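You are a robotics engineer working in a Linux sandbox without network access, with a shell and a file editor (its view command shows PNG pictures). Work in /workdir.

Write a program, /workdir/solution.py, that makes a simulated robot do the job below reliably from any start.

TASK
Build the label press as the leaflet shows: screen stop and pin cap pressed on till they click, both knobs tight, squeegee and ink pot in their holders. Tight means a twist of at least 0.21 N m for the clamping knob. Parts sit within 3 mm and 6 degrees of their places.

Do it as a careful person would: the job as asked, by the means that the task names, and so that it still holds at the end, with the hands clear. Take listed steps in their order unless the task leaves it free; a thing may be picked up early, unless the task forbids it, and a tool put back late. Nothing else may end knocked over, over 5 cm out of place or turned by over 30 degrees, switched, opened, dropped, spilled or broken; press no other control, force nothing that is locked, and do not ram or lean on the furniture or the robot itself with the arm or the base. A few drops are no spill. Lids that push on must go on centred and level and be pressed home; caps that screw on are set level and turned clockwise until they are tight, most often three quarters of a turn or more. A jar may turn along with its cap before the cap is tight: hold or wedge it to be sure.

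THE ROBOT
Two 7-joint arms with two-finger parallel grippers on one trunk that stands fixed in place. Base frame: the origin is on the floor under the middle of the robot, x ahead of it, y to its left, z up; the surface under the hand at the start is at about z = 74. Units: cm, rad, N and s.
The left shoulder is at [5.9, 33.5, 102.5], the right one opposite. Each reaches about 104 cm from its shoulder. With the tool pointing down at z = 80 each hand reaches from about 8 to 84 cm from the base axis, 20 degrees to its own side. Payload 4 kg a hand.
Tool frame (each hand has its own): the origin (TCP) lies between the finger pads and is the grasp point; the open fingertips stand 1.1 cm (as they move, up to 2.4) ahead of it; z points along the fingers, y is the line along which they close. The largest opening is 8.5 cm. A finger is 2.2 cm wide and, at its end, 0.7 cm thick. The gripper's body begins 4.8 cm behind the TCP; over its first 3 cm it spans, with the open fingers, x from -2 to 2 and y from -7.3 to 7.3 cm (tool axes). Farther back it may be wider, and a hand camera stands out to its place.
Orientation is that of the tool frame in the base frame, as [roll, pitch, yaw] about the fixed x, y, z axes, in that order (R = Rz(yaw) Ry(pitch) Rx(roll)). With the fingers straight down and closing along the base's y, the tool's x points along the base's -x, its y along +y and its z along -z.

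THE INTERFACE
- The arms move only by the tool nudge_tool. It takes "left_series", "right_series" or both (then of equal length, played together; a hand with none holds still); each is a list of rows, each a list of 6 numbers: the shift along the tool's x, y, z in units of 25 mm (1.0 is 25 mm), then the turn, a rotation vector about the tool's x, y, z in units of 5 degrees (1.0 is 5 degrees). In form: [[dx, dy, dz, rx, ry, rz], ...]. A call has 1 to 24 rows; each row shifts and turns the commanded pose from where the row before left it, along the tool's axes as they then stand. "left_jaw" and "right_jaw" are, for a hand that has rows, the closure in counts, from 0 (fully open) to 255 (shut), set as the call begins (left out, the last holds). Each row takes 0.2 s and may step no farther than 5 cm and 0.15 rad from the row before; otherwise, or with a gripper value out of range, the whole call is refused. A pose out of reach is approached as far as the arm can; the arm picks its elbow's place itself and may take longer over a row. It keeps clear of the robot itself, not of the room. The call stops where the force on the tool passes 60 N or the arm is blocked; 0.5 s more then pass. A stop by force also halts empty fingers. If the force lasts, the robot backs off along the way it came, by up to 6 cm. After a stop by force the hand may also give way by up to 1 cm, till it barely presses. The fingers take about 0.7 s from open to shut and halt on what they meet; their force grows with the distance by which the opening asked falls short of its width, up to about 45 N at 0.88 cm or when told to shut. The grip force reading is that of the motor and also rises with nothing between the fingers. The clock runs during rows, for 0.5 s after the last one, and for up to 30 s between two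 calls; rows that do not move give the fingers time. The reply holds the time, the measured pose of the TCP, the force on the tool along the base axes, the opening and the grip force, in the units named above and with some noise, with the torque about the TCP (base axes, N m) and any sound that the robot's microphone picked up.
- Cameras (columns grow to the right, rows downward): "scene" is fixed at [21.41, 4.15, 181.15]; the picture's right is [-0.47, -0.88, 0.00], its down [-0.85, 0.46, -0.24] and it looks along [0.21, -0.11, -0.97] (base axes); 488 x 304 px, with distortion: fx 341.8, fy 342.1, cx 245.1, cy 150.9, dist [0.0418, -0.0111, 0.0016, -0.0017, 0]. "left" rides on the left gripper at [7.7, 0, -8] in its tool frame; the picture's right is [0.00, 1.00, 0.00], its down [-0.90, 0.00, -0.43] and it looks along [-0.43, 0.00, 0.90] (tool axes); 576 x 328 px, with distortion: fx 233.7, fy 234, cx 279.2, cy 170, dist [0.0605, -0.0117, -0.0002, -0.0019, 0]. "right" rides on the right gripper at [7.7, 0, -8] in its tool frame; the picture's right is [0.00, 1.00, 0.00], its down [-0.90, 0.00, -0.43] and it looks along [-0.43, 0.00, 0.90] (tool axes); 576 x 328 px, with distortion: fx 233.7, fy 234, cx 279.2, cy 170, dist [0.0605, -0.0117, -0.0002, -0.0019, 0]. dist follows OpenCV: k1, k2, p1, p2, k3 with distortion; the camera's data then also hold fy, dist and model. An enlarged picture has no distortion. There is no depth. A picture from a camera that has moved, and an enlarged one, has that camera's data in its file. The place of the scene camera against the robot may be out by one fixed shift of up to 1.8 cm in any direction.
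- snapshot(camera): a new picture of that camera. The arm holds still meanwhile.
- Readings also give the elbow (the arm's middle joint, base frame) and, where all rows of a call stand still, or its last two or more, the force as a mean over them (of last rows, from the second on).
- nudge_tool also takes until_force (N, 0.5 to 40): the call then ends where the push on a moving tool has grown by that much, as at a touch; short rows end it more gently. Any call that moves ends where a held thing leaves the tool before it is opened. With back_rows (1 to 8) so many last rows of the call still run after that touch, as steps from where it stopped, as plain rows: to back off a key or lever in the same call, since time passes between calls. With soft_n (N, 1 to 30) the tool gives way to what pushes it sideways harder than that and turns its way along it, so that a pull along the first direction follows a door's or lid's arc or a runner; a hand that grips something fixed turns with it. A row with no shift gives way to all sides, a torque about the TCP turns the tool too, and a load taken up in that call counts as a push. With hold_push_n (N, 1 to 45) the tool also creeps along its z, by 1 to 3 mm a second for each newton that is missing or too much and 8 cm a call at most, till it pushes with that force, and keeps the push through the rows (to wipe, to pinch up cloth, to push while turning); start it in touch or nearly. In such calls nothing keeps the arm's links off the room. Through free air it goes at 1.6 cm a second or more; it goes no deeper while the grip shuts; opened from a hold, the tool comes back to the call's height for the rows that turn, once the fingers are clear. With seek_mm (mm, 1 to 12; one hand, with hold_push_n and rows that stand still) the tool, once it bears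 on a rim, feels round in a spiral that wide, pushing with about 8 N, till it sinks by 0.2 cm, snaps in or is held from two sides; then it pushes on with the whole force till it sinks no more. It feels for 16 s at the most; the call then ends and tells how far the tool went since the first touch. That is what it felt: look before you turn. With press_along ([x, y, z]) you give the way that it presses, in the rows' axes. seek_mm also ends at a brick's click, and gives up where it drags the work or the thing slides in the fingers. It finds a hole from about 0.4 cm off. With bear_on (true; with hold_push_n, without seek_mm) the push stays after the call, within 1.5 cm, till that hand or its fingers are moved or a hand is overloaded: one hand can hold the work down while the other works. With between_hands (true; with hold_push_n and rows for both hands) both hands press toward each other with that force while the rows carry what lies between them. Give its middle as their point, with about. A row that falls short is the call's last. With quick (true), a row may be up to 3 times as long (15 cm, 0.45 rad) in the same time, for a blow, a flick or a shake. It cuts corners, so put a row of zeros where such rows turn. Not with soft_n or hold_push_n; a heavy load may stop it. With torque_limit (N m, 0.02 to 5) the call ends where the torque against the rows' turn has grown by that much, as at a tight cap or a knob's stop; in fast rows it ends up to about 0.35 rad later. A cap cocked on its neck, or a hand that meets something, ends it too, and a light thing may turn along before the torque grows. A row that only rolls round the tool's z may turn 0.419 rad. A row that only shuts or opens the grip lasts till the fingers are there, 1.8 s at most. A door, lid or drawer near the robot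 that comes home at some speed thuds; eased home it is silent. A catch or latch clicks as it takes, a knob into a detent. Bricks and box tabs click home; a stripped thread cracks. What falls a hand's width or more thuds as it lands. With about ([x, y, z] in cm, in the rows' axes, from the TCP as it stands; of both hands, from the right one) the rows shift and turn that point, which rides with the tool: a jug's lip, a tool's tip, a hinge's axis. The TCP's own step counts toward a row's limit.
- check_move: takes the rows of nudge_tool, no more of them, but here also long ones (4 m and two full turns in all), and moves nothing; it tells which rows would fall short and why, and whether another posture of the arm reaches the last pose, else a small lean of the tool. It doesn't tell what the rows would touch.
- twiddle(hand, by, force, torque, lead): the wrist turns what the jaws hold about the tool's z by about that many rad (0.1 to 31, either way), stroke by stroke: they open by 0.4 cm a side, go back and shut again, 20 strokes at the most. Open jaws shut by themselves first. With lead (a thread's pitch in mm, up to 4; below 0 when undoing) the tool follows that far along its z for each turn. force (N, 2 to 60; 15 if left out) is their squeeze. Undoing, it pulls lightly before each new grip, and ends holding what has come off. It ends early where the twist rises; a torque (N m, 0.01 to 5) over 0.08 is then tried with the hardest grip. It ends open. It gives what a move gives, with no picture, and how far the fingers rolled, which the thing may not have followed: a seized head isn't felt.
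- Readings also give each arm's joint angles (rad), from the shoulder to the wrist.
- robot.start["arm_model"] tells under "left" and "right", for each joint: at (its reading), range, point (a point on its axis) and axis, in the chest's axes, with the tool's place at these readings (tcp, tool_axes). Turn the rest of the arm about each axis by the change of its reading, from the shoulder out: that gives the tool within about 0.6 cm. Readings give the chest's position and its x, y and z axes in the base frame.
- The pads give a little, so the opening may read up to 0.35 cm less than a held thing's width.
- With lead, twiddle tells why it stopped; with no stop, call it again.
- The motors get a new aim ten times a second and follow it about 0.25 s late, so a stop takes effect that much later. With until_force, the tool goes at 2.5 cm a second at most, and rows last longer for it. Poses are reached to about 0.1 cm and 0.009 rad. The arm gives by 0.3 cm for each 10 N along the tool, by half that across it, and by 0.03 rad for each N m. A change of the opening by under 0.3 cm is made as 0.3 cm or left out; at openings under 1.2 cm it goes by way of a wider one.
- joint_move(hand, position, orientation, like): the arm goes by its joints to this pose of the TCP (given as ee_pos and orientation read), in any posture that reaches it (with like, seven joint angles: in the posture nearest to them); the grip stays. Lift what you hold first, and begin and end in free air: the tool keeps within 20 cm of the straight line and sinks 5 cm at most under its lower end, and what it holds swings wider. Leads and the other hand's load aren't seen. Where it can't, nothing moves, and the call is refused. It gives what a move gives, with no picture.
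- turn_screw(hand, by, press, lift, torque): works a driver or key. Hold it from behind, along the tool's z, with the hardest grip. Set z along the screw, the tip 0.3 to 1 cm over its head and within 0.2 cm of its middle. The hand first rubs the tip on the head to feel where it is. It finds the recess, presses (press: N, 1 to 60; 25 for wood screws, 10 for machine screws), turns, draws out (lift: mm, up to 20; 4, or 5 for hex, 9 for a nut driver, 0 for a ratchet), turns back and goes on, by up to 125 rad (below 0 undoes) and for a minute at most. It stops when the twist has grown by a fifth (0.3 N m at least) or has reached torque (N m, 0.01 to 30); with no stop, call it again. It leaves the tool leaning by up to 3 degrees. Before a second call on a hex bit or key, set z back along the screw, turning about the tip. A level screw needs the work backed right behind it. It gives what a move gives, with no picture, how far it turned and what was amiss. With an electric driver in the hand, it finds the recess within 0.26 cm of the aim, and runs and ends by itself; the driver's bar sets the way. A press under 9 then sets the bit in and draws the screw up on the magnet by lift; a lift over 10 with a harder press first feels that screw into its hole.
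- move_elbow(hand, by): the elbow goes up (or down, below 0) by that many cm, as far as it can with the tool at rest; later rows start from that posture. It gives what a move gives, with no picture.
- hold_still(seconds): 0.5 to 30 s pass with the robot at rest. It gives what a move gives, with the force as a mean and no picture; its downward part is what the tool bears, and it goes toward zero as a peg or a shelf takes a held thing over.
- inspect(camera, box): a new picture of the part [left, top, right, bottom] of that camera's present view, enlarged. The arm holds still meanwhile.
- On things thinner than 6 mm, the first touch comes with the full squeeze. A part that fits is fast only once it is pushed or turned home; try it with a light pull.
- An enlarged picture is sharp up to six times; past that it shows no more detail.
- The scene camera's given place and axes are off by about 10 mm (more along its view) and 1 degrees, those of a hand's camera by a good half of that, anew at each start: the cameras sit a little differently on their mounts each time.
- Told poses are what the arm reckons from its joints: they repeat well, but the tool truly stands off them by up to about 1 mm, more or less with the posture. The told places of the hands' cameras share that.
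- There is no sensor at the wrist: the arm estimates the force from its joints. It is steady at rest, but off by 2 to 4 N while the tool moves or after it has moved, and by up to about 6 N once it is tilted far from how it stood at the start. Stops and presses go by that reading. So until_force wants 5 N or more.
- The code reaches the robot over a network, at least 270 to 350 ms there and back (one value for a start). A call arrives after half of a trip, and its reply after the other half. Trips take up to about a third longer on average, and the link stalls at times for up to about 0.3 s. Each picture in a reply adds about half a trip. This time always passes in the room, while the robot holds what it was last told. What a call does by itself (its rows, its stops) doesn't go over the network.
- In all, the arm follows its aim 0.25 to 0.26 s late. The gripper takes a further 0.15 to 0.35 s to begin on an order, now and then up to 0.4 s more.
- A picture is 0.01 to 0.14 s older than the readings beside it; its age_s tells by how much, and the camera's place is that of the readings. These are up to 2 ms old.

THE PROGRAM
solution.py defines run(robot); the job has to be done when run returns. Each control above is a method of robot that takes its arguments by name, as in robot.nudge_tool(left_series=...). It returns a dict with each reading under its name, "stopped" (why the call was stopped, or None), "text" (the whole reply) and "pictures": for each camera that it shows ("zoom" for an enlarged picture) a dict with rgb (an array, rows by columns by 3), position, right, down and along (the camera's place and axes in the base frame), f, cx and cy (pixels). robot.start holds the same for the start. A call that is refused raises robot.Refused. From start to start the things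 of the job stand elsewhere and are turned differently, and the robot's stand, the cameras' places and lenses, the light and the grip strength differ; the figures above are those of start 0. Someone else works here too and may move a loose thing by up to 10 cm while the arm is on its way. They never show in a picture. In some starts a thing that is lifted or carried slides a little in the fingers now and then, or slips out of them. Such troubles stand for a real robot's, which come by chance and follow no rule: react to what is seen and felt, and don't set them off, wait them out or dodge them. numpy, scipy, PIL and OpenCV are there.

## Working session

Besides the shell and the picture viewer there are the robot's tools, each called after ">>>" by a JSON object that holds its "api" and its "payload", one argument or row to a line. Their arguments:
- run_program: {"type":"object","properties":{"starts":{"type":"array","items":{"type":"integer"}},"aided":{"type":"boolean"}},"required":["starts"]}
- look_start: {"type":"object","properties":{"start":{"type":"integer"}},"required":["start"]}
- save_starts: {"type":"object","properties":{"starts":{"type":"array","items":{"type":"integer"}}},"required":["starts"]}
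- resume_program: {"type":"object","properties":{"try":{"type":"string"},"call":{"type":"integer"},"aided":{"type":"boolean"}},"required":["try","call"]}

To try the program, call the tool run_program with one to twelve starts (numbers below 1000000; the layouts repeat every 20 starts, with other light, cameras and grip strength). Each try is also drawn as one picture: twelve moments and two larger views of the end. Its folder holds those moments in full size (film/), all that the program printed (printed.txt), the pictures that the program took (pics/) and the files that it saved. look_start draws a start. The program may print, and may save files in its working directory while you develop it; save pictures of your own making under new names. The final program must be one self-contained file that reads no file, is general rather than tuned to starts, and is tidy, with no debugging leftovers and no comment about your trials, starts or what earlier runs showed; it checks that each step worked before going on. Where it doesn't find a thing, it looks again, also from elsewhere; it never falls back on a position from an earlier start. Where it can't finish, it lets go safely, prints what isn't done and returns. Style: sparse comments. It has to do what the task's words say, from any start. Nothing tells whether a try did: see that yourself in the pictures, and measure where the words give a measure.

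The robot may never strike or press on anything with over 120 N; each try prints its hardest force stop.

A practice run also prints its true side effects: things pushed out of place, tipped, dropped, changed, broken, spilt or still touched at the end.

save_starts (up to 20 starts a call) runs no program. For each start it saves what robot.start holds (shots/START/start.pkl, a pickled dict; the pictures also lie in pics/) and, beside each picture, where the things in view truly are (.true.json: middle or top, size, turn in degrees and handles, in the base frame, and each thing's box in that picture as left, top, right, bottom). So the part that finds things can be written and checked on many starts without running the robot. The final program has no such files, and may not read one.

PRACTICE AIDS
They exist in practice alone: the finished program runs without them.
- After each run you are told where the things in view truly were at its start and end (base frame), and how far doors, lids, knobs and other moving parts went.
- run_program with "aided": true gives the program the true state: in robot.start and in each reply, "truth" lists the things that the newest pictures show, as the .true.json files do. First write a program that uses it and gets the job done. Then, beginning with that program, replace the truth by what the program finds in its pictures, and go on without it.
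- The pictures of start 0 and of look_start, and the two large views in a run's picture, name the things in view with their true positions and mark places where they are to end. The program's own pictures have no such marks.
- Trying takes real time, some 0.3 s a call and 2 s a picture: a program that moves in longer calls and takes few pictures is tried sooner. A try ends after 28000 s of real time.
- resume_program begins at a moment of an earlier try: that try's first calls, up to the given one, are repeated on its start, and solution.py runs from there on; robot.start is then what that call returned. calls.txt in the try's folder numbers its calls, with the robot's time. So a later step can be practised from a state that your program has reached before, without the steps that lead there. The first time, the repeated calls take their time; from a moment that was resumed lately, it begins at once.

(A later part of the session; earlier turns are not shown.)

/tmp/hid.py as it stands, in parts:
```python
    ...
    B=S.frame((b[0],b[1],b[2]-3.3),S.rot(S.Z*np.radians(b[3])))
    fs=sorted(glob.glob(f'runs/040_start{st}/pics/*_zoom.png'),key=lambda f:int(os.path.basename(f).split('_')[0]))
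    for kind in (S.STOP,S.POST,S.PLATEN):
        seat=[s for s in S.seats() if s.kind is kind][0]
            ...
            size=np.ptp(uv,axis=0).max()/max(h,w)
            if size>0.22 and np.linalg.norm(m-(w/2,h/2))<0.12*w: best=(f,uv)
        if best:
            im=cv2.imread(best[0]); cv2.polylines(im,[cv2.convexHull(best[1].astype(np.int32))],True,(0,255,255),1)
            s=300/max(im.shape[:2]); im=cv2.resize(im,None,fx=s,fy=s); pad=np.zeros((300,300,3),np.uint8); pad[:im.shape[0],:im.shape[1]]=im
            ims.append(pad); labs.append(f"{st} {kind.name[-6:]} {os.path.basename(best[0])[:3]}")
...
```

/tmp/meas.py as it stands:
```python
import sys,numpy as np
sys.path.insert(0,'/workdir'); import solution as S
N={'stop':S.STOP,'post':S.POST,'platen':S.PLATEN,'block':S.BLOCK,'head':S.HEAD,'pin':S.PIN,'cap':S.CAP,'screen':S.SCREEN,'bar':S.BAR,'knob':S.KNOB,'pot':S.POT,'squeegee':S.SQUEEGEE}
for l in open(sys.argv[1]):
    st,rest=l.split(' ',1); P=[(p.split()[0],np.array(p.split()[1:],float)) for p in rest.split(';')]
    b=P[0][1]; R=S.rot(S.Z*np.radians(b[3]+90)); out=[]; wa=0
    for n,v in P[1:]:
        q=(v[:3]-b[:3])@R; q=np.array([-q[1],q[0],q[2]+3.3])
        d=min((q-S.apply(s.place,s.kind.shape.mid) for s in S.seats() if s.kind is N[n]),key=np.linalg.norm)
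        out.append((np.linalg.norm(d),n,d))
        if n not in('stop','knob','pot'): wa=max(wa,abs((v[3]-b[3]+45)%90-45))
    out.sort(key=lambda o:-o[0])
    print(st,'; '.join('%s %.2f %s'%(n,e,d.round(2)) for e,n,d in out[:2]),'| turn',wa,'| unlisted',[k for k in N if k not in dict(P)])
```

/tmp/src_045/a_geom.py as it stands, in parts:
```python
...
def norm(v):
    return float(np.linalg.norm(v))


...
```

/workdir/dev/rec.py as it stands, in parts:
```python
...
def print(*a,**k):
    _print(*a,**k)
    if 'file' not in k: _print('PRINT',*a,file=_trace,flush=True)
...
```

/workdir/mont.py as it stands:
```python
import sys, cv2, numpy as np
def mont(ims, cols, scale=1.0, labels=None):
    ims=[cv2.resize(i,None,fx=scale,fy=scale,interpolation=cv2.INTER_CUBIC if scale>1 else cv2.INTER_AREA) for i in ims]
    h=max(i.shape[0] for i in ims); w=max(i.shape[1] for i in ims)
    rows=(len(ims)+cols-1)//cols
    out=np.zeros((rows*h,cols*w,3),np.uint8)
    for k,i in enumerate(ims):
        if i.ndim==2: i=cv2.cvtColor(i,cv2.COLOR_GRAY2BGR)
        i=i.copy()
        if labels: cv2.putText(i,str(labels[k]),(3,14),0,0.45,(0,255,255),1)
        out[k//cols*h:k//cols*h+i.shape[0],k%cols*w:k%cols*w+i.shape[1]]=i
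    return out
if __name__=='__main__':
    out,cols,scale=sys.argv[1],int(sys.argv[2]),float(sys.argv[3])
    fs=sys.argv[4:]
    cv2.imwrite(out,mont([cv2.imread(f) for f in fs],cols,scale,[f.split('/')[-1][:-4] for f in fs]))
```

>>> {"api": "run_program", "payload": {
  "starts": [801,802,803,805,806,808,813,814,800,811,812,815],
  "aided": false
}}

```text
start 801: the program ran to its end; ended at 1465 s after 762 calls; force stops 0; side effects: none; picture: runs/045_start801/film.png
truly, at the start (base frame, cm): press base middle [37.4, -19.7, 77.3], turned -90.0 degrees; platen post middle [37.9, 20.5, 76.0], turned -9.0 degrees; label platen middle [25.5, 2.2, 75.0], turned 143.0 degrees; hinge block middle [41.9, 13.7, 77.7], turned 127.0 degrees; hinge block middle [60.4, -18.7, 77.7], turned -155.0 degrees; press head middle [51.3, -41.2, 75.7], turned -82.0 degrees; hinge pin middle [51.4, 13.4, 76.4], turned 0.0 degrees; printing screen middle [34.2, -47.3, 74.7], turned -91.0 degrees; clamp bar middle [28.4, 20.2, 74.5], turned 17.0 degrees; squeegee middle [48.1, 27.2, 74.9], turned -77.0 degrees; white ink pot middle [31.7, 37.6, 76.0], turned -36.0 degrees; pin cap middle [33.7, -38.2, 75.0], turned 99.0 degrees; screen stop middle [64.7, 20.6, 74.9], turned -86.0 degrees; clamping knob middle [20.1, -12.7, 75.1], turned -20.0 degrees; clamping knob middle [20.9, -35.3, 75.1], turned 16.0 degrees; leaflet middle [74.4, -9.4, 87.3], turned -86.0 degrees
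truly, at the end (base frame, cm): press base middle [37.4, -19.7, 77.3], turned -90.0 degrees; platen post middle [34.2, -19.7, 76.7], turned -90.0 degrees; hinge block middle [47.9, -25.0, 78.4], turned 90.0 degrees; hinge block middle [47.8, -14.3, 78.4], turned 90.0 degrees; press head middle [45.9, -19.7, 80.9], turned -90.0 degrees; hinge pin middle [47.8, -19.3, 80.4], turned 0.0 degrees; printing screen middle [35.8, -19.7, 80.7], turned -90.0 degrees; clamp bar middle [44.5, -19.6, 80.9], turned -89.0 degrees; squeegee middle [32.3, -10.4, 77.9], turned 90.0 degrees; white ink pot middle [32.3, -28.6, 76.7], turned -8.0 degrees; pin cap middle [47.8, -27.0, 80.4], turned -180.0 degrees; screen stop middle [26.7, -19.7, 77.4], turned 34.0 degrees; clamping knob middle [44.4, -16.7, 82.6], turned -103.0 degrees; clamping knob middle [44.4, -22.7, 82.6], turned 42.0 degrees
the fingers missed the squeegee
The press is built.

start 802: the program ran to its end; ended at 1681 s after 826 calls; force stops 0; side effects: none; picture: runs/045_start802/film.png
truly, at the start (base frame, cm): press base middle [48.6, -23.1, 77.3], turned 90.0 degrees; platen post middle [27.4, 11.5, 76.0], turned 112.0 degrees; label platen middle [44.8, 7.8, 75.0], turned 174.0 degrees; hinge block middle [32.7, 3.7, 77.7], turned 60.0 degrees; hinge block middle [29.2, -16.3, 77.7], turned 9.0 degrees; press head middle [67.7, -44.2, 75.7], turned 156.0 degrees; hinge pin middle [56.4, 8.4, 76.4], turned 0.0 degrees; printing screen middle [34.4, -46.4, 74.7], turned -2.0 degrees; clamp bar middle [47.4, -3.3, 74.5], turned 126.0 degrees; squeegee middle [35.9, 26.0, 74.9], turned -121.0 degrees; white ink pot middle [35.5, 9.9, 76.0], turned -174.0 degrees; pin cap middle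 [49.6, -39.5, 75.0], turned 76.0 degrees; screen stop middle [57.8, 33.0, 74.9], turned -18.0 degrees; clamping knob middle [44.8, -63.8, 75.1], turned 28.0 degrees; clamping knob middle [47.5, -48.8, 75.1], turned -25.0 degrees; leaflet middle [76.0, -15.3, 87.3], turned -94.0 degrees
truly, at the end (base frame, cm): press base middle [48.6, -23.1, 77.3], turned 90.0 degrees; hinge block middle [38.2, -17.7, 78.4], turned 90.0 degrees; hinge block middle [38.1, -28.4, 78.4], turned 90.0 degrees; press head middle [40.1, -23.0, 80.9], turned 90.0 degrees; hinge pin middle [38.2, -23.4, 80.4], turned 179.0 degrees; printing screen middle [50.1, -23.1, 80.7], turned 90.0 degrees; clamp bar middle [41.5, -23.0, 80.9], turned -91.0 degrees; squeegee middle [53.6, -32.4, 77.9], turned 90.0 degrees; white ink pot middle [53.6, -14.1, 76.7], turned -116.0 degrees; pin cap middle [38.2, -15.7, 80.4], turned 0.0 degrees; clamping knob middle [41.6, -26.0, 82.6], turned 13.0 degrees; clamping knob middle [41.6, -20.0, 82.6], turned 143.0 degrees
the platen slipped out of the fingers
the squeegee slipped out of the fingers
The press is built.

start 803: the program ran to its end; ended at 1577 s after 827 calls; force stops 0; side effects: none; picture: runs/045_start803/film.png
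truly, at the start (base frame, cm): press base middle [55.4, -17.6, 77.3], turned 97.0 degrees; platen post middle [36.4, -8.2, 76.0], turned -157.0 degrees; label platen middle [47.5, 14.6, 75.0], turned 136.0 degrees; hinge block middle [64.4, 0.9, 77.7], turned 179.0 degrees; hinge block middle [52.2, -41.0, 77.7], turned 37.0 degrees; press head middle [63.8, -59.2, 75.7], turned -93.0 degrees; hinge pin middle [66.4, 13.4, 76.4], turned 0.0 degrees; printing screen middle [47.9, -57.8, 74.7], turned -13.0 degrees; clamp bar middle [43.1, 35.4, 74.5], turned -152.0 degrees; squeegee middle [58.0, 31.7, 74.9], turned -101.0 degrees; white ink pot middle [58.6, 20.4, 76.0], turned 66.0 degrees; pin cap middle [63.2, -35.4, 75.0], turned 111.0 degrees; screen stop middle [73.5, -4.2, 74.9], turned -84.0 degrees; clamping knob middle [40.8, -34.3, 75.1], turned 141.0 degrees; clamping knob middle [73.1, -36.7, 75.1], turned 177.0 degrees
truly, at the end (base frame, cm): press base middle [55.4, -17.6, 77.3], turned 97.0 degrees; hinge block middle [45.6, -24.1, 78.4], turned 97.0 degrees; hinge block middle [44.4, -13.5, 78.4], turned 97.0 degrees; press head middle [46.9, -18.5, 80.9], turned 96.0 degrees; hinge pin middle [45.0, -19.1, 80.5], turned 7.0 degrees; printing screen middle [56.9, -17.4, 80.7], turned 97.0 degrees; clamp bar middle [48.4, -18.3, 80.9], turned 98.0 degrees; squeegee middle [61.5, -26.3, 77.9], turned 97.0 degrees; white ink pot middle [59.3, -8.1, 76.7], turned 129.0 degrees; pin cap middle [44.2, -11.4, 80.5], turned 7.0 degrees; clamping knob middle [48.1, -15.4, 82.6], turned 84.0 degrees; clamping knob middle [48.7, -21.3, 82.6], turned -63.0 degrees
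the fingers missed the screen stop
The press is built.

start 805: the program ran to its end; ended at 1593 s after 751 calls; force stops 0; side effects: none; picture: runs/045_start805/film.png
truly, at the start (base frame, cm): press base middle [34.3, -28.9, 77.3], turned -94.0 degrees; platen post middle [24.4, 13.1, 76.0], turned -6.0 degrees; label platen middle [23.7, 3.6, 75.0], turned 139.0 degrees; hinge block middle [55.8, -31.8, 77.7], turned 119.0 degrees; hinge block middle [30.6, -46.7, 77.7], turned -44.0 degrees; press head middle [55.3, -55.2, 75.7], turned 105.0 degrees; hinge pin middle [51.4, -1.6, 76.4], turned 0.0 degrees; printing screen middle [32.9, -73.5, 74.7], turned -149.0 degrees; clamp bar middle [24.9, -10.8, 74.5], turned -3.0 degrees; squeegee middle [38.9, 8.4, 74.9], turned -120.0 degrees; white ink pot middle [45.4, 22.4, 76.0], turned -56.0 degrees; pin cap middle [46.4, -44.2, 75.0], turned 90.0 degrees; screen stop middle [32.1, -0.9, 74.9], turned 109.0 degrees; clamping knob middle [37.4, -46.3, 75.1], turned -89.0 degrees; clamping knob middle [56.9, -72.2, 75.1], turned -166.0 degrees; leaflet middle [73.6, -35.7, 87.3], turned -82.0 degrees
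truly, at the end (base frame, cm): press base middle [34.3, -28.9, 77.3], turned -94.0 degrees; platen post middle [31.2, -28.7, 76.7], turned -94.0 degrees; label platen middle [31.2, -28.7, 78.7], turned -94.0 degrees; hinge block middle [44.5, -34.9, 78.4], turned -93.0 degrees; hinge block middle [45.1, -24.1, 78.4], turned 87.0 degrees; press head middle [42.8, -29.3, 80.9], turned -93.0 degrees; hinge pin middle [44.8, -29.1, 80.4], turned 177.0 degrees; printing screen middle [32.8, -28.8, 80.7], turned -92.0 degrees; clamp bar middle [41.4, -29.3, 80.9], turned 88.0 degrees; squeegee middle [29.9, -19.2, 77.9], turned 86.0 degrees; white ink pot middle [28.8, -37.5, 76.7], turned 25.0 degrees; pin cap middle [44.4, -36.8, 80.4], turned 177.0 degrees; screen stop middle [23.7, -28.2, 77.4], turned 40.0 degrees; clamping knob middle [41.2, -32.2, 82.6], turned 174.0 degrees; clamping knob middle [41.6, -26.2, 82.6], turned -35.0 degrees
The press is built.

start 806: the program ran to its end; ended at 1487 s after 802 calls; force stops 0; side effects: none; picture: runs/045_start806/film.png
truly, at the start (base frame, cm): press base middle [37.5, -26.0, 77.3], turned -90.0 degrees; platen post middle [20.5, -20.2, 76.0], turned -93.0 degrees; label platen middle [26.5, -7.2, 75.0], turned -150.0 degrees; hinge block middle [49.7, -11.0, 77.7], turned 47.0 degrees; hinge block middle [57.4, -21.2, 77.7], turned 87.0 degrees; press head middle [53.6, -52.8, 75.7], turned -50.0 degrees; hinge pin middle [51.4, 3.4, 76.4], turned 0.0 degrees; printing screen middle [35.0, -54.8, 74.7], turned -89.0 degrees; clamp bar middle [61.9, -3.0, 74.5], turned -122.0 degrees; squeegee middle [25.2, 15.3, 74.9], turned -120.0 degrees; white ink pot middle [37.2, 1.3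, 76.0], turned -155.0 degrees; pin cap middle [48.7, -43.9, 75.0], turned 67.0 degrees; screen stop middle [41.6, -8.4, 74.9], turned 120.0 degrees; clamping knob middle [29.4, -43.8, 75.1], turned -73.0 degrees; clamping knob middle [40.1, -66.5, 75.1], turned 141.0 degrees; leaflet middle [73.9, -32.7, 87.3], turned -95.0 degrees
truly, at the end (base frame, cm): press base middle [37.5, -26.0, 77.3], turned -90.0 degrees; platen post middle [34.3, -26.1, 76.7], turned 0.0 degrees; label platen middle [34.3, -26.1, 78.7], turned 90.0 degrees; hinge block middle [48.0, -31.4, 78.4], turned 90.0 degrees; hinge block middle [48.0, -20.7, 78.4], turned 90.0 degrees; press head middle [46.0, -26.2, 80.9], turned -90.0 degrees; hinge pin middle [48.0, -25.7, 80.4], turned 0.0 degrees; printing screen middle [35.9, -26.1, 80.7], turned -90.0 degrees; clamp bar middle [44.5, -26.2, 80.9], turned 90.0 degrees; squeegee middle [32.5, -16.8, 77.9], turned 90.0 degrees; white ink pot middle [32.5, -35.0, 76.7], turned -162.0 degrees; pin cap middle [48.0, -33.4, 80.5], turned 0.0 degrees; screen stop middle [26.8, -26.0, 77.4], turned -47.0 degrees; clamping knob middle [44.6, -23.2, 82.6], turned -31.0 degrees; clamping knob middle [44.6, -29.2, 82.6], turned 38.0 degrees
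the squeegee is no longer where it lay
the left arm can't get there
the squeegee is no longer where it lay
The press is built.

start 808: the program ran to its end; ended at 1817 s after 913 calls; force stops 0; side effects: none; picture: runs/045_start808/film.png
truly, at the start (base frame, cm): press base middle [36.2, -22.5, 77.3], turned -87.0 degrees; platen post middle [42.4, -2.6, 76.0], turned 97.0 degrees; label platen middle [31.0, 5.2, 75.0], turned 129.0 degrees; hinge block middle [67.9, -1.4, 77.7], turned 133.0 degrees; hinge block middle [23.9, -41.4, 77.7], turned -175.0 degrees; press head middle [52.9, -47.4, 75.7], turned 69.0 degrees; hinge pin middle [51.4, 8.4, 76.4], turned 0.0 degrees; printing screen middle [33.2, -66.6, 74.7], turned -41.0 degrees; clamp bar middle [22.4, 31.2, 74.5], turned 92.0 degrees; squeegee middle [39.2, 20.8, 74.9], turned -111.0 degrees; white ink pot middle [29.5, 16.7, 76.0], turned 76.0 degrees; pin cap middle [43.5, -43.1, 75.0], turned 115.0 degrees; screen stop middle [55.5, -10.4, 74.9], turned 69.0 degrees; clamping knob middle [54.0, -20.1, 75.1], turned 153.0 degrees; clamping knob middle [52.2, -38.6, 75.1], turned -27.0 degrees; leaflet middle [70.1, -31.8, 87.3], turned -89.0 degrees
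truly, at the end (base frame, cm): press base middle [36.2, -22.5, 77.3], turned -87.0 degrees; platen post middle [33.0, -22.6, 76.7], turned -177.0 degrees; hinge block middle [46.9, -27.2, 78.4], turned 93.0 degrees; hinge block middle [46.4, -16.5, 78.4], turned 93.0 degrees; press head middle [44.7, -22.0, 80.9], turned -87.0 degrees; hinge pin middle [46.6, -21.5, 80.4], turned 3.0 degrees; printing screen middle [34.6, -22.6, 80.7], turned -87.0 degrees; clamp bar middle [43.1, -22.0, 80.9], turned 93.0 degrees; squeegee middle [30.7, -13.5, 77.9], turned 93.0 degrees; white ink pot middle [31.7, -31.7, 76.7], turned -45.0 degrees; pin cap middle [47.0, -29.2, 80.4], turned 3.0 degrees; screen stop middle [25.5, -23.1, 77.4], turned -59.0 degrees; clamping knob middle [43.4, -25.1, 82.6], turned 115.0 degrees; clamping knob middle [43.1, -19.1, 82.6], turned -168.0 degrees
the platen post slipped out of the fingers
the pin cap lies otherwise than was thought
the clamp bar slipped out of the fingers
The press is built.

start 813: the program ran to its end; ended at 1518 s after 748 calls; force stops 0; side effects: none; picture: runs/045_start813/film.png
truly, at the start (base frame, cm): press base middle [48.3, -19.9, 77.3], turned -92.0 degrees; platen post middle [37.9, 14.8, 76.0], turned 174.0 degrees; label platen middle [52.9, 4.3, 75.0], turned -77.0 degrees; hinge block middle [68.0, -17.4, 77.7], turned 24.0 degrees; hinge block middle [65.9, -33.5, 77.7], turned -83.0 degrees; press head middle [70.5, -57.6, 75.7], turned -45.0 degrees; hinge pin middle [61.4, 8.4, 76.4], turned 0.0 degrees; printing screen middle [43.3, -67.4, 74.7], turned 146.0 degrees; clamp bar middle [36.0, -3.3, 74.5], turned 176.0 degrees; squeegee middle [49.0, 27.6,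 74.9], turned -87.0 degrees; white ink pot middle [36.2, 3.2, 76.0], turned -156.0 degrees; pin cap middle [58.4, -36.3, 75.0], turned 112.0 degrees; screen stop middle [44.5, 15.2, 74.9], turned -55.0 degrees; clamping knob middle [46.5, -38.1, 75.1], turned 73.0 degrees; clamping knob middle [49.5, -46.4, 75.1], turned -22.0 degrees; leaflet middle [82.8, -25.5, 87.3], turned -94.0 degrees
truly, at the end (base frame, cm): press base middle [48.3, -19.9, 77.3], turned -92.0 degrees; hinge block middle [59.0, -14.9, 78.4], turned -93.0 degrees; hinge block middle [58.5, -25.7, 78.4], turned -92.0 degrees; press head middle [56.8, -20.2, 80.9], turned -93.0 degrees; hinge pin middle [58.7, -19.9, 80.4], turned -3.0 degrees; printing screen middle [46.8, -19.9, 80.7], turned -92.0 degrees; clamp bar middle [55.3, -20.1, 80.9], turned 87.0 degrees; squeegee middle [43.6, -10.4, 77.9], turned 88.0 degrees; white ink pot middle [43.0, -28.7, 76.7], turned -18.0 degrees; pin cap middle [58.4, -27.6, 80.4], turned 178.0 degrees; clamping knob middle [55.5, -17.1, 82.6], turned -108.0 degrees; clamping knob middle [55.2, -23.1, 82.6], turned -110.0 degrees
The press is built.

start 814: the program ran to its end; ended at 1549 s after 791 calls; force stops 0; side effects: none; picture: runs/045_start814/film.png
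truly, at the start (base frame, cm): press base middle [39.6, -21.4, 77.3], turned 179.0 degrees; platen post middle [44.3, -2.9, 76.0], turned -75.0 degrees; label platen middle [33.4, 7.7, 75.0], turned 1.0 degrees; hinge block middle [40.6, 15.3, 77.7], turned -8.0 degrees; hinge block middle [54.0, -50.2, 77.7], turned 175.0 degrees; press head middle [55.0, -62.3, 75.7], turned 64.0 degrees; hinge pin middle [56.4, 8.4, 76.4], turned 0.0 degrees; printing screen middle [35.1, -56.2, 74.7], turned -67.0 degrees; clamp bar middle [61.2, 11.4, 74.5], turned 96.0 degrees; squeegee middle [49.7, 25.8, 74.9], turned -84.0 degrees; white ink pot middle [50.7, -3.7, 76.0], turned -164.0 degrees; pin cap middle [44.0, -41.8, 75.0], turned 63.0 degrees; screen stop middle [57.5, -12.3, 74.9], turned -133.0 degrees; clamping knob middle [34.0, -41.5, 75.1], turned -90.0 degrees; clamping knob middle [25.6, -40.9, 75.1], turned -144.0 degrees; leaflet middle [78.7, -12.5, 87.3], turned -85.0 degrees
truly, at the end (base frame, cm): press base middle [39.6, -21.4, 77.3], turned 179.0 degrees; hinge block middle [33.9, -31.7, 78.4], turned 178.0 degrees; hinge block middle [44.7, -32.0, 78.4], turned 178.0 degrees; press head middle [39.4, -29.8, 80.9], turned 179.0 degrees; hinge pin middle [39.7, -31.8, 80.4], turned -91.0 degrees; printing screen middle [39.6, -19.9, 80.7], turned 179.0 degrees; clamp bar middle [39.5, -28.5, 80.9], turned 179.0 degrees; squeegee middle [49.0, -16.6, 77.9], turned 179.0 degrees; white ink pot middle [30.7, -16.1, 76.7], turned 57.0 degrees; pin cap middle [32.0, -31.6, 80.4], turned 89.0 degrees; clamping knob middle [36.4, -28.3, 82.6], turned 160.0 degrees; clamping knob middle [42.4, -28.5, 82.6], turned 26.0 degrees
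the fingers missed the pin cap
The press is built.

start 800: the program ran to its end; ended at 1570 s after 781 calls; force stops 0; side effects: none; picture: runs/045_start800/film.png
truly, at the start (base frame, cm): press base middle [50.4, -18.0, 77.3], turned -96.0 degrees; platen post middle [39.2, -1.1, 76.0], turned -30.0 degrees; label platen middle [45.2, 11.7, 75.0], turned -50.0 degrees; hinge block middle [69.6, -2.4, 77.7], turned 156.0 degrees; hinge block middle [59.1, -2.1, 77.7], turned 116.0 degrees; press head middle [65.3, -43.9, 75.7], turned 162.0 degrees; hinge pin middle [66.4, 13.3, 76.4], turned 0.0 degrees; printing screen middle [47.0, -48.9, 74.7], turned 84.0 degrees; clamp bar middle [44.3, 34.5, 74.5], turned 97.0 degrees; squeegee middle [48.7, 22.8, 74.9], turned -97.0 degrees; white ink pot middle [61.5, 31.0, 76.0], turned -6.0 degrees; pin cap middle [68.9, -23.2, 75.0], turned 97.0 degrees; screen stop middle [56.8, 9.4, 74.9], turned -2.0 degrees; clamping knob middle [40.8, -36.2, 75.1], turned -54.0 degrees; clamping knob middle [76.4, -33.0, 75.1], turned 169.0 degrees; leaflet middle [85.3, -3.2, 87.3], turned -96.0 degrees
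truly, at the end (base frame, cm): press base middle [50.4, -18.0, 77.3], turned -96.0 degrees; label platen middle [47.3, -17.7, 78.7], turned 84.0 degrees; hinge block middle [60.3, -24.5, 78.4], turned -96.0 degrees; hinge block middle [61.5, -13.8, 78.4], turned -96.0 degrees; press head middle [58.9, -18.9, 80.9], turned -96.0 degrees; hinge pin middle [60.9, -18.7, 80.4], turned -6.0 degrees; printing screen middle [48.9, -17.8, 80.7], turned -96.0 degrees; clamp bar middle [57.4, -18.8, 80.9], turned -96.0 degrees; squeegee middle [46.5, -8.2, 77.9], turned 84.0 degrees; white ink pot middle [44.6, -26.3, 76.7], turned -146.0 degrees; pin cap middle [60.1, -26.4, 80.4], turned -6.0 degrees; screen stop middle [39.8, -16.9, 77.4], turned -48.0 degrees; clamping knob middle [57.8, -15.8, 82.6], turned 97.0 degrees; clamping knob middle [57.2, -21.7, 82.6], turned 34.0 degrees
the press head is no longer where it lay
the fingers missed the clamp bar
The press is built.

start 811: the program ran to its end; ended at 1461 s after 767 calls; force stops 0; side effects: none; picture: runs/045_start811/film.png
truly, at the start (base frame, cm): press base middle [45.5, -18.7, 77.3], turned -86.0 degrees; platen post middle [35.3, 2.4, 76.0], turned -176.0 degrees; label platen middle [37.1, 25.1, 75.0], turned -91.0 degrees; hinge block middle [48.8, -2.3, 77.7], turned 111.0 degrees; hinge block middle [64.3, -31.4, 77.7], turned -155.0 degrees; press head middle [65.2, -51.9, 75.7], turned 125.0 degrees; hinge pin middle [61.4, 13.4, 76.4], turned 0.0 degrees; printing screen middle [46.3, -46.6, 74.7], turned -90.0 degrees; clamp bar middle [76.1, 7.2, 74.5], turned -34.0 degrees; squeegee middle [58.9, 30.9, 74.9], turned -108.0 degrees; white ink pot middle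 [37.2, 10.1, 76.0], turned -127.0 degrees; pin cap middle [64.4, -25.4, 75.0], turned 92.0 degrees; screen stop middle [65.7, -9.4, 74.9], turned 153.0 degrees; clamping knob middle [43.4, -35.0, 75.1], turned 90.0 degrees; clamping knob middle [32.5, -50.2, 75.1], turned -111.0 degrees; leaflet middle [81.5, -23.2, 87.3], turned -88.0 degrees
truly, at the end (base frame, cm): press base middle [45.5, -18.7, 77.3], turned -86.0 degrees; label platen middle [42.4, -18.9, 78.7], turned 95.0 degrees; hinge block middle [56.4, -23.2, 78.4], turned 94.0 degrees; hinge block middle [55.6, -12.5, 78.4], turned 94.0 degrees; press head middle [54.0, -18.1, 80.9], turned -86.0 degrees; hinge pin middle [55.9, -17.5, 80.4], turned -174.0 degrees; printing screen middle [43.9, -18.8, 80.7], turned -86.0 degrees; clamp bar middle [52.5, -18.1, 80.9], turned 94.0 degrees; squeegee middle [39.8, -9.8, 77.9], turned 94.0 degrees; white ink pot middle [41.3, -27.8, 76.7], turned -67.0 degrees; pin cap middle [56.5, -25.2, 80.4], turned -175.0 degrees; screen stop middle [34.9, -19.5, 77.4], turned -11.0 degrees; clamping knob middle [52.8, -21.2, 82.6], turned 180.0 degrees; clamping knob middle [52.4, -15.2, 82.6], turned -28.0 degrees
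the pin cap lies otherwise than was thought
The press is built.

start 812: the program ran to its end; ended at 1639 s after 829 calls; force stops 0; side effects: none; picture: runs/045_start812/film.png
truly, at the start (base frame, cm): press base middle [44.6, -16.5, 77.3], turned -171.0 degrees; platen post middle [44.8, 11.7, 76.0], turned 64.0 degrees; label platen middle [49.1, 28.8, 75.0], turned 17.0 degrees; hinge block middle [52.1, 1.6, 77.7], turned 35.0 degrees; hinge block middle [30.1, -35.0, 77.7], turned 108.0 degrees; press head middle [54.0, -48.1, 75.7], turned 120.0 degrees; hinge pin middle [51.4, 13.4, 76.4], turned 0.0 degrees; printing screen middle [31.8, -60.8, 74.7], turned -159.0 degrees; clamp bar middle [23.3, 36.2, 74.5], turned 178.0 degrees; squeegee middle [33.8, 31.9, 74.9], turned -70.0 degrees; white ink pot middle [34.1, 21.8, 76.0], turned -58.0 degrees; pin cap middle [50.8, -35.0, 75.0], turned 75.0 degrees; screen stop middle [33.5, 38.7, 74.9], turned -172.0 degrees; clamping knob middle [56.6, -36.9, 75.1], turned 91.0 degrees; clamping knob middle [27.5, -21.0, 75.1], turned 80.0 degrees; leaflet middle [73.6, -6.9, 87.3], turned -89.0 degrees
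truly, at the end (base frame, cm): press base middle [41.7, -16.7, 77.3], turned -172.0 degrees; hinge block middle [37.9, -27.9, 78.4], turned 8.0 degrees; hinge block middle [48.5, -26.3, 78.4], turned -172.0 degrees; press head middle [42.8, -25.1, 80.9], turned -171.0 degrees; hinge pin middle [43.6, -27.0, 80.4], turned 99.0 degrees; printing screen middle [41.4, -15.1, 80.7], turned -172.0 degrees; clamp bar middle [42.6, -23.6, 80.9], turned -172.0 degrees; squeegee middle [50.2, -10.5, 77.9], turned -172.0 degrees; white ink pot middle [32.3, -13.0, 76.7], turned -153.0 degrees; pin cap middle [35.9, -28.2, 80.4], turned 99.0 degrees; clamping knob middle [39.6, -24.1, 82.6], turned 101.0 degrees; clamping knob middle [45.6, -23.3, 82.6], turned 98.0 degrees
the screen slipped out of the fingers
The press is built.

start 815: the program ran to its end; ended at 1419 s after 726 calls; force stops 0; side effects: none; picture: runs/045_start815/film.png
truly, at the start (base frame, cm): press base middle [39.5, -22.2, 77.3], turned -91.0 degrees; platen post middle [29.6, 19.9, 76.0], turned -86.0 degrees; label platen middle [39.7, 12.5, 75.0], turned -97.0 degrees; hinge block middle [46.1, -2.1, 77.7], turned -120.0 degrees; hinge block middle [59.5, -21.9, 77.7], turned 167.0 degrees; press head middle [74.9, -40.7, 75.7], turned -46.0 degrees; hinge pin middle [56.4, 8.4, 76.4], turned 0.0 degrees; printing screen middle [36.5, -51.5, 74.7], turned 180.0 degrees; clamp bar middle [61.6, -13.8, 74.5], turned 72.0 degrees; squeegee middle [56.1, 21.5, 74.9], turned -88.0 degrees; white ink pot middle [37.4, 4.3, 76.0], turned 113.0 degrees; pin cap middle [50.5, -39.0, 75.0], turned 82.0 degrees; screen stop middle [32.3, -5.1, 74.9], turned -154.0 degrees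; clamping knob middle [50.8, -58.6, 75.1], turned -11.0 degrees; clamping knob middle [42.8, -38.1, 75.1], turned -115.0 degrees; leaflet middle [78.0, -8.9, 87.3], turned -84.0 degrees
truly, at the end (base frame, cm): press base middle [39.5, -22.2, 77.3], turned -91.0 degrees; platen post middle [36.3, -22.1, 76.7], turned 179.0 degrees; label platen middle [36.4, -22.1, 78.7], turned -91.0 degrees; hinge block middle [50.0, -17.0, 78.4], turned 89.0 degrees; hinge block middle [49.9, -27.8, 78.4], turned 89.0 degrees; press head middle [48.0, -22.5, 80.9], turned -91.0 degrees; hinge pin middle [50.0, -22.1, 80.5], turned 179.0 degrees; printing screen middle [37.9, -22.3, 80.7], turned -91.0 degrees; clamp bar middle [46.5, -22.4, 80.9], turned -91.0 degrees; squeegee middle [34.5, -12.9, 77.9], turned 89.0 degrees; white ink pot middle [34.4, -31.1, 76.7], turned -2.0 degrees; pin cap middle [49.9, -29.8, 80.5], turned 179.0 degrees; screen stop middle [28.8, -22.0, 77.4], turned 30.0 degrees; clamping knob middle [46.5, -25.5, 82.6], turned -105.0 degrees; clamping knob middle [46.6, -19.5, 82.6], turned -31.0 degrees
The press is built.
```

```bash
cd /workdir && cat > /tmp/end045.txt <<'EOF'
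801 base 37.4 -19.7 77.3 -90;post 34.2 -19.7 76.7 -90;block 47.9 -25.0 78.4 90;block 47.8 -14.3 78.4 90;head 45.9 -19.7 80.9 -90;pin 47.8 -19.3 80.4 0;screen 35.8 -19.7 80.7 -90;bar 44.5 -19.6 80.9 -89;squeegee 32.3 -10.4 77.9 90;pot 32.3 -28.6 76.7 0;cap 47.8 -27.0 80.4 -180;stop 26.7 -19.7 77.4 0;knob 44.4 -16.7 82.6 0;knob 44.4 -22.7 82.6 0
802 base 48.6 -23.1 77.3 90;block 38.2 -17.7 78.4 90;block 38.1 -28.4 78.4 90;head 40.1 -23.0 80.9 90;pin 38.2 -23.4 80.4 179;screen 50.1 -23.1 80.7 90;bar 41.5 -23.0 80.9 -91;squeegee 53.6 -32.4 77.9 90;pot 53.6 -14.1 76.7 0;cap 38.2 -15.7 80.4 0;knob 41.6 -26.0 82.6 0;knob 41.6 -20.0 82.6 0
803 base 55.4 -17.6 77.3 97;block 45.6 -24.1 78.4 97;block 44.4 -13.5 78.4 97;head 46.9 -18.5 80.9 96;pin 45.0 -19.1 80.5 7;screen 56.9 -17.4 80.7 97;bar 48.4 -18.3 80.9 98;squeegee 61.5 -26.3 77.9 97;pot 59.3 -8.1 76.7 0;cap 44.2 -11.4 80.5 7;knob 48.1 -15.4 82.6 0;knob 48.7 -21.3 82.6 0
805 base 34.3 -28.9 77.3 -94;post 31.2 -28.7 76.7 -94;platen 31.2 -28.7 78.7 -94;block 44.5 -34.9 78.4 -93;block 45.1 -24.1 78.4 87;head 42.8 -29.3 80.9 -93;pin 44.8 -29.1 80.4 177;screen 32.8 -28.8 80.7 -92;bar 41.4 -29.3 80.9 88;squeegee 29.9 -19.2 77.9 86;pot 28.8 -37.5 76.7 0;cap 44.4 -36.8 80.4 177;stop 23.7 -28.2 77.4 0;knob 41.2 -32.2 82.6 0;knob 41.6 -26.2 82.6 0
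806 base 37.5 -26.0 77.3 -90;post 34.3 -26.1 76.7 0;platen 34.3 -26.1 78.7 90;block 48.0 -31.4 78.4 90;block 48.0 -20.7 78.4 90;head 46.0 -26.2 80.9 -90;pin 48.0 -25.7 80.4 0;screen 35.9 -26.1 80.7 -90;bar 44.5 -26.2 80.9 90;squeegee 32.5 -16.8 77.9 90;pot 32.5 -35.0 76.7 0;cap 48.0 -33.4 80.5 0;stop 26.8 -26.0 77.4 0;knob 44.6 -23.2 82.6 0;knob 44.6 -29.2 82.6 0
808 base 36.2 -22.5 77.3 -87;post 33.0 -22.6 76.7 -177;block 46.9 -27.2 78.4 93;block 46.4 -16.5 78.4 93;head 44.7 -22.0 80.9 -87;pin 46.6 -21.5 80.4 3;screen 34.6 -22.6 80.7 -87;bar 43.1 -22.0 80.9 93;squeegee 30.7 -13.5 77.9 93;pot 31.7 -31.7 76.7 0;cap 47.0 -29.2 80.4 3;stop 25.5 -23.1 77.4 0;knob 43.4 -25.1 82.6 0;knob 43.1 -19.1 82.6 0
813 base 48.3 -19.9 77.3 -92;block 59.0 -14.9 78.4 -93;block 58.5 -25.7 78.4 -92;head 56.8 -20.2 80.9 -93;pin 58.7 -19.9 80.4 -3;screen 46.8 -19.9 80.7 -92;bar 55.3 -20.1 80.9 87;squeegee 43.6 -10.4 77.9 88;pot 43.0 -28.7 76.7 0;cap 58.4 -27.6 80.4 178;knob 55.5 -17.1 82.6 0;knob 55.2 -23.1 82.6 0
814 base 39.6 -21.4 77.3 179;block 33.9 -31.7 78.4 178;block 44.7 -32.0 78.4 178;head 39.4 -29.8 80.9 179;pin 39.7 -31.8 80.4 -91;screen 39.6 -19.9 80.7 179;bar 39.5 -28.5 80.9 179;squeegee 49.0 -16.6 77.9 179;pot 30.7 -16.1 76.7 0;cap 32.0 -31.6 80.4 89;knob 36.4 -28.3 82.6 0;knob 42.4 -28.5 82.6 0
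800 base 50.4 -18.0 77.3 -96;platen 47.3 -17.7 78.7 84;block 60.3 -24.5 78.4 -96;block 61.5 -13.8 78.4 -96;head 58.9 -18.9 80.9 -96;pin 60.9 -18.7 80.4 -6;screen 48.9 -17.8 80.7 -96;bar 57.4 -18.8 80.9 -96;squeegee 46.5 -8.2 77.9 84;pot 44.6 -26.3 76.7 0;cap 60.1 -26.4 80.4 -6;stop 39.8 -16.9 77.4 0;knob 57.8 -15.8 82.6 0;knob 57.2 -21.7 82.6 0
811 base 45.5 -18.7 77.3 -86;platen 42.4 -18.9 78.7 95;block 56.4 -23.2 78.4 94;block 55.6 -12.5 78.4 94;head 54.0 -18.1 80.9 -86;pin 55.9 -17.5 80.4 -174;screen 43.9 -18.8 80.7 -86;bar 52.5 -18.1 80.9 94;squeegee 39.8 -9.8 77.9 94;pot 41.3 -27.8 76.7 0;cap 56.5 -25.2 80.4 -175;stop 34.9 -19.5 77.4 0;knob 52.8 -21.2 82.6 0;knob 52.4 -15.2 82.6 0
812 base 41.7 -16.7 77.3 -172;block 37.9 -27.9 78.4 8;block 48.5 -26.3 78.4 -172;head 42.8 -25.1 80.9 -171;pin 43.6 -27.0 80.4 99;screen 41.4 -15.1 80.7 -172;bar 42.6 -23.6 80.9 -172;squeegee 50.2 -10.5 77.9 -172;pot 32.3 -13.0 76.7 0;cap 35.9 -28.2 80.4 99;knob 39.6 -24.1 82.6 0;knob 45.6 -23.3 82.6 0
815 base 39.5 -22.2 77.3 -91;post 36.3 -22.1 76.7 179;platen 36.4 -22.1 78.7 -91;block 50.0 -17.0 78.4 89;block 49.9 -27.8 78.4 89;head 48.0 -22.5 80.9 -91;pin 50.0 -22.1 80.5 179;screen 37.9 -22.3 80.7 -91;bar 46.5 -22.4 80.9 -91;squeegee 34.5 -12.9 77.9 89;pot 34.4 -31.1 76.7 0;cap 49.9 -29.8 80.5 179;stop 28.8 -22.0 77.4 0;knob 46.5 -25.5 82.6 0;knob 46.6 -19.5 82.6 0
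EOF
python3 /tmp/meas.py /tmp/end045.txt; python3 - <<'EOF'
import numpy as np
print(' '.join('%s:%.2f'%(l[:3],np.linalg.norm((P:={p.split()[0]:np.array(p.split()[1:4],float) for p in l[4:].split(';')})['pin']-P['cap'])) for l in open('/tmp/end045.txt')))
EOF
sed -e 's/end040/end045/; s/040_start/045_start/' -e 's/for kind in (S.STOP,S.POST,S.PLATEN):/fs=[f for f in fs if int(os.path.basename(f)[:3])<0.56*int(os.path.basename(fs[-1])[:3])]\n    for kind in (S.STOP,S.POST,S.PLATEN):/' -e 's/np.zeros((300,300,3)/np.zeros((172,300,3)/' -e 's/size>0.22 and np.linalg.norm(m-(w\/2,h\/2))<0.12\*w/size>0.2 and np.linalg.norm(m-(w\/2,h\/2))<0.16*w/' /tmp/hid.py > /tmp/hid3.py; python3 /tmp/hid3.py 801 802 803 808 813 814 800 811 812
```

```text
801 pin 0.23 [-0.07 -0.1  -0.2 ]; cap 0.23 [-0.05 -0.1  -0.2 ] | turn 1.0 | unlisted ['platen']
802 cap 0.23 [ 0.05 -0.1  -0.2 ]; pin 0.23 [ 0.03 -0.1  -0.2 ] | turn 1.0 | unlisted ['stop', 'post', 'platen']
803 cap 0.24 [ 0.17 -0.14 -0.1 ]; bar 0.22 [ 0.16  0.03 -0.15] | turn 1.0 | unlisted ['stop', 'post', 'platen']
805 knob 0.34 [-0.29  0.09 -0.15]; knob 0.34 [-0.28  0.11 -0.15] | turn 2.0 | unlisted []
806 bar 0.25 [ 0.2   0.   -0.15]; head 0.22 [ 0.2  -0.06 -0.06] | turn 0 | unlisted []
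808 pin 0.24 [-0.12 -0.06 -0.2 ]; cap 0.23 [-0.09 -0.07 -0.2 ] | turn 0 | unlisted ['platen']
813 cap 0.24 [-0.01 -0.14 -0.2 ]; pin 0.23 [-0.03 -0.11 -0.2 ] | turn 1.0 | unlisted ['stop', 'post', 'platen']
814 cap 0.27 [ 0.07 -0.17 -0.2 ]; pin 0.23 [ 0.05 -0.1  -0.2 ] | turn 1.0 | unlisted ['stop', 'post', 'platen']
800 knob 0.24 [-0.12  0.15 -0.15]; pin 0.21 [-0.07  0.02 -0.2 ] | turn 0 | unlisted ['post']
811 pin 0.25 [-0.14 -0.04 -0.2 ]; pot 0.22 [-0.12  0.18 -0.08] | turn 2.0 | unlisted ['post']
812 pin 0.23 [-0.12 -0.04 -0.2 ]; cap 0.22 [-0.01  0.08 -0.2 ] | turn 1.0 | unlisted ['stop', 'post', 'platen']
815 squeegee 0.21 [ 0.09 -0.16 -0.1 ]; knob 0.18 [ 0.09  0.06 -0.15] | turn 0 | unlisted []
801:7.70 802:7.70 803:7.74 805:7.71 806:7.70 808:7.71 813:7.71 814:7.70 800:7.74 811:7.72 812:7.79 815:7.70
27
```

View /workdir/view/a.png

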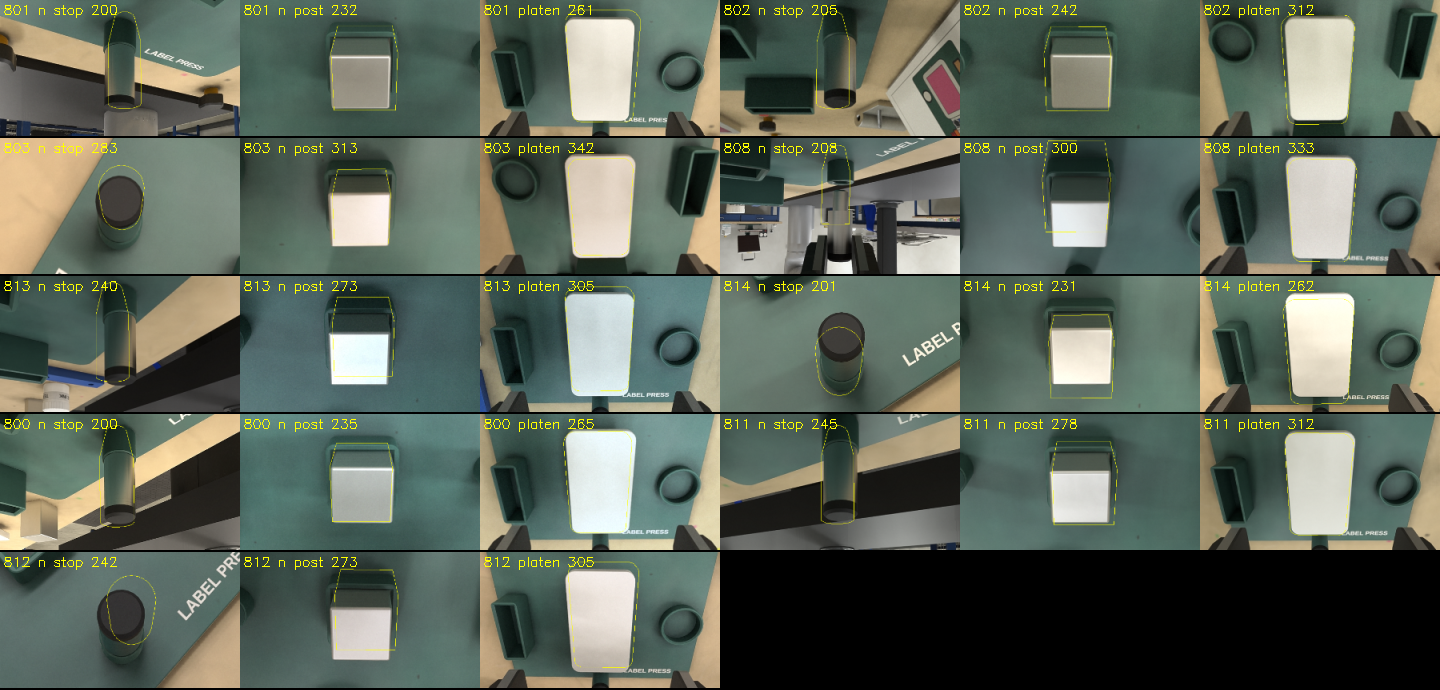

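```bash
cd /workdir && for y in -93.5 -94 -94.4; do grep ^805 /tmp/end045.txt | sed "s/77.3 -94;/77.3 $y;/" > /tmp/one.txt; echo -n "base turn $y: "; python3 /tmp/meas.py /tmp/one.txt | cut -c1-80; done; cmp solution.py runs/045_start805/solution.py && cmp solution.py /tmp/final_045.py && echo "solution.py is the tested file"
```

```text
base turn -93.5: 805 knob 0.30 [-0.23  0.12 -0.15]; knob 0.28 [-0.22  0.09 -0.15] | turn 1.5 | un
base turn -94: 805 knob 0.34 [-0.29  0.09 -0.15]; knob 0.34 [-0.28  0.11 -0.15] | turn 2.0 | un
base turn -94.4: 805 knob 0.38 [-0.33  0.13 -0.15]; knob 0.38 [-0.34  0.07 -0.15] | turn 2.400000
solution.py is the tested file
```

View /workdir/runs/045_start805/film.png

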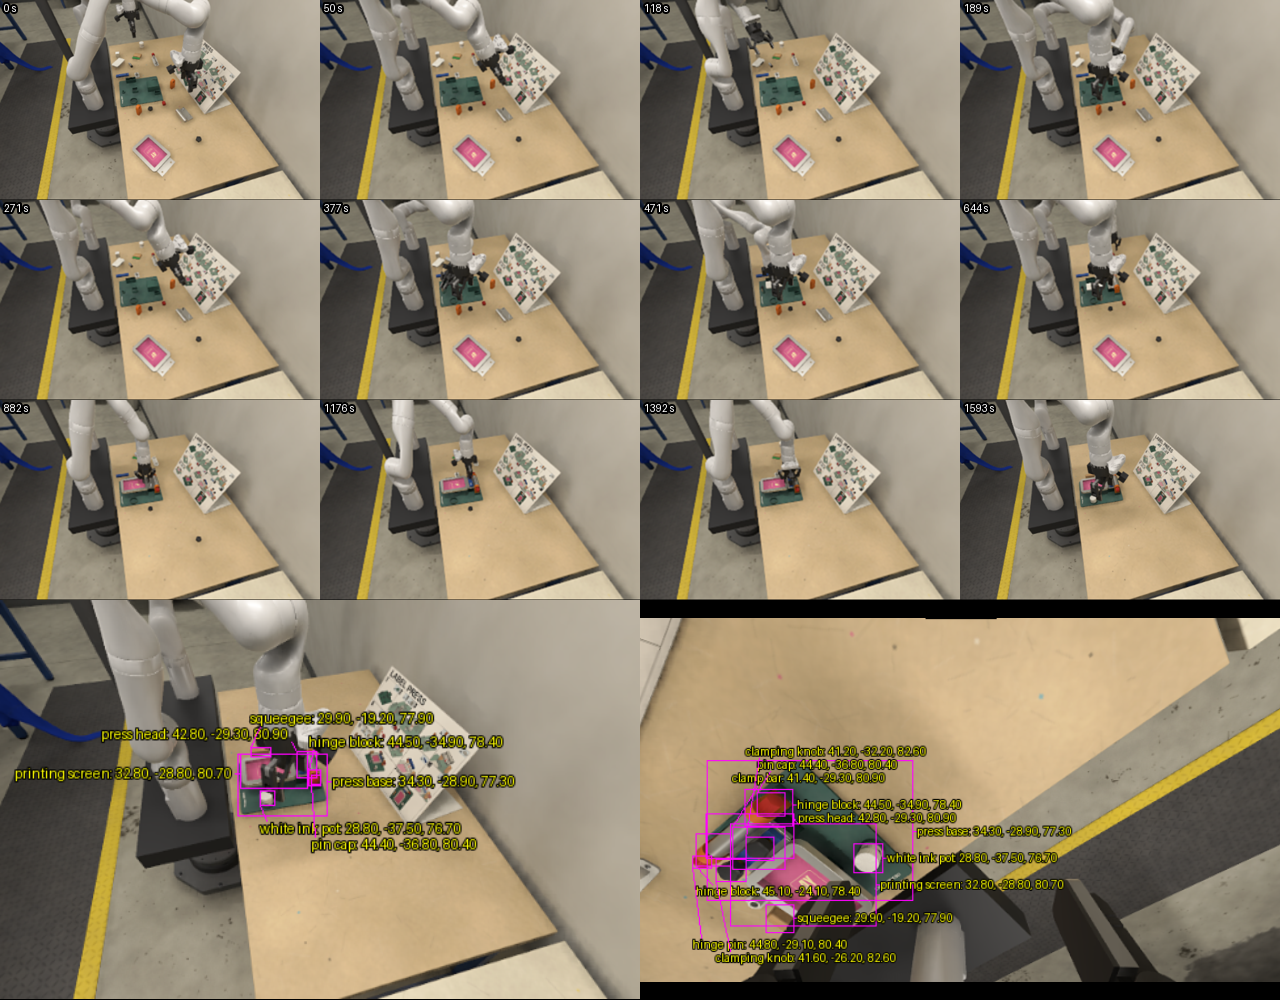

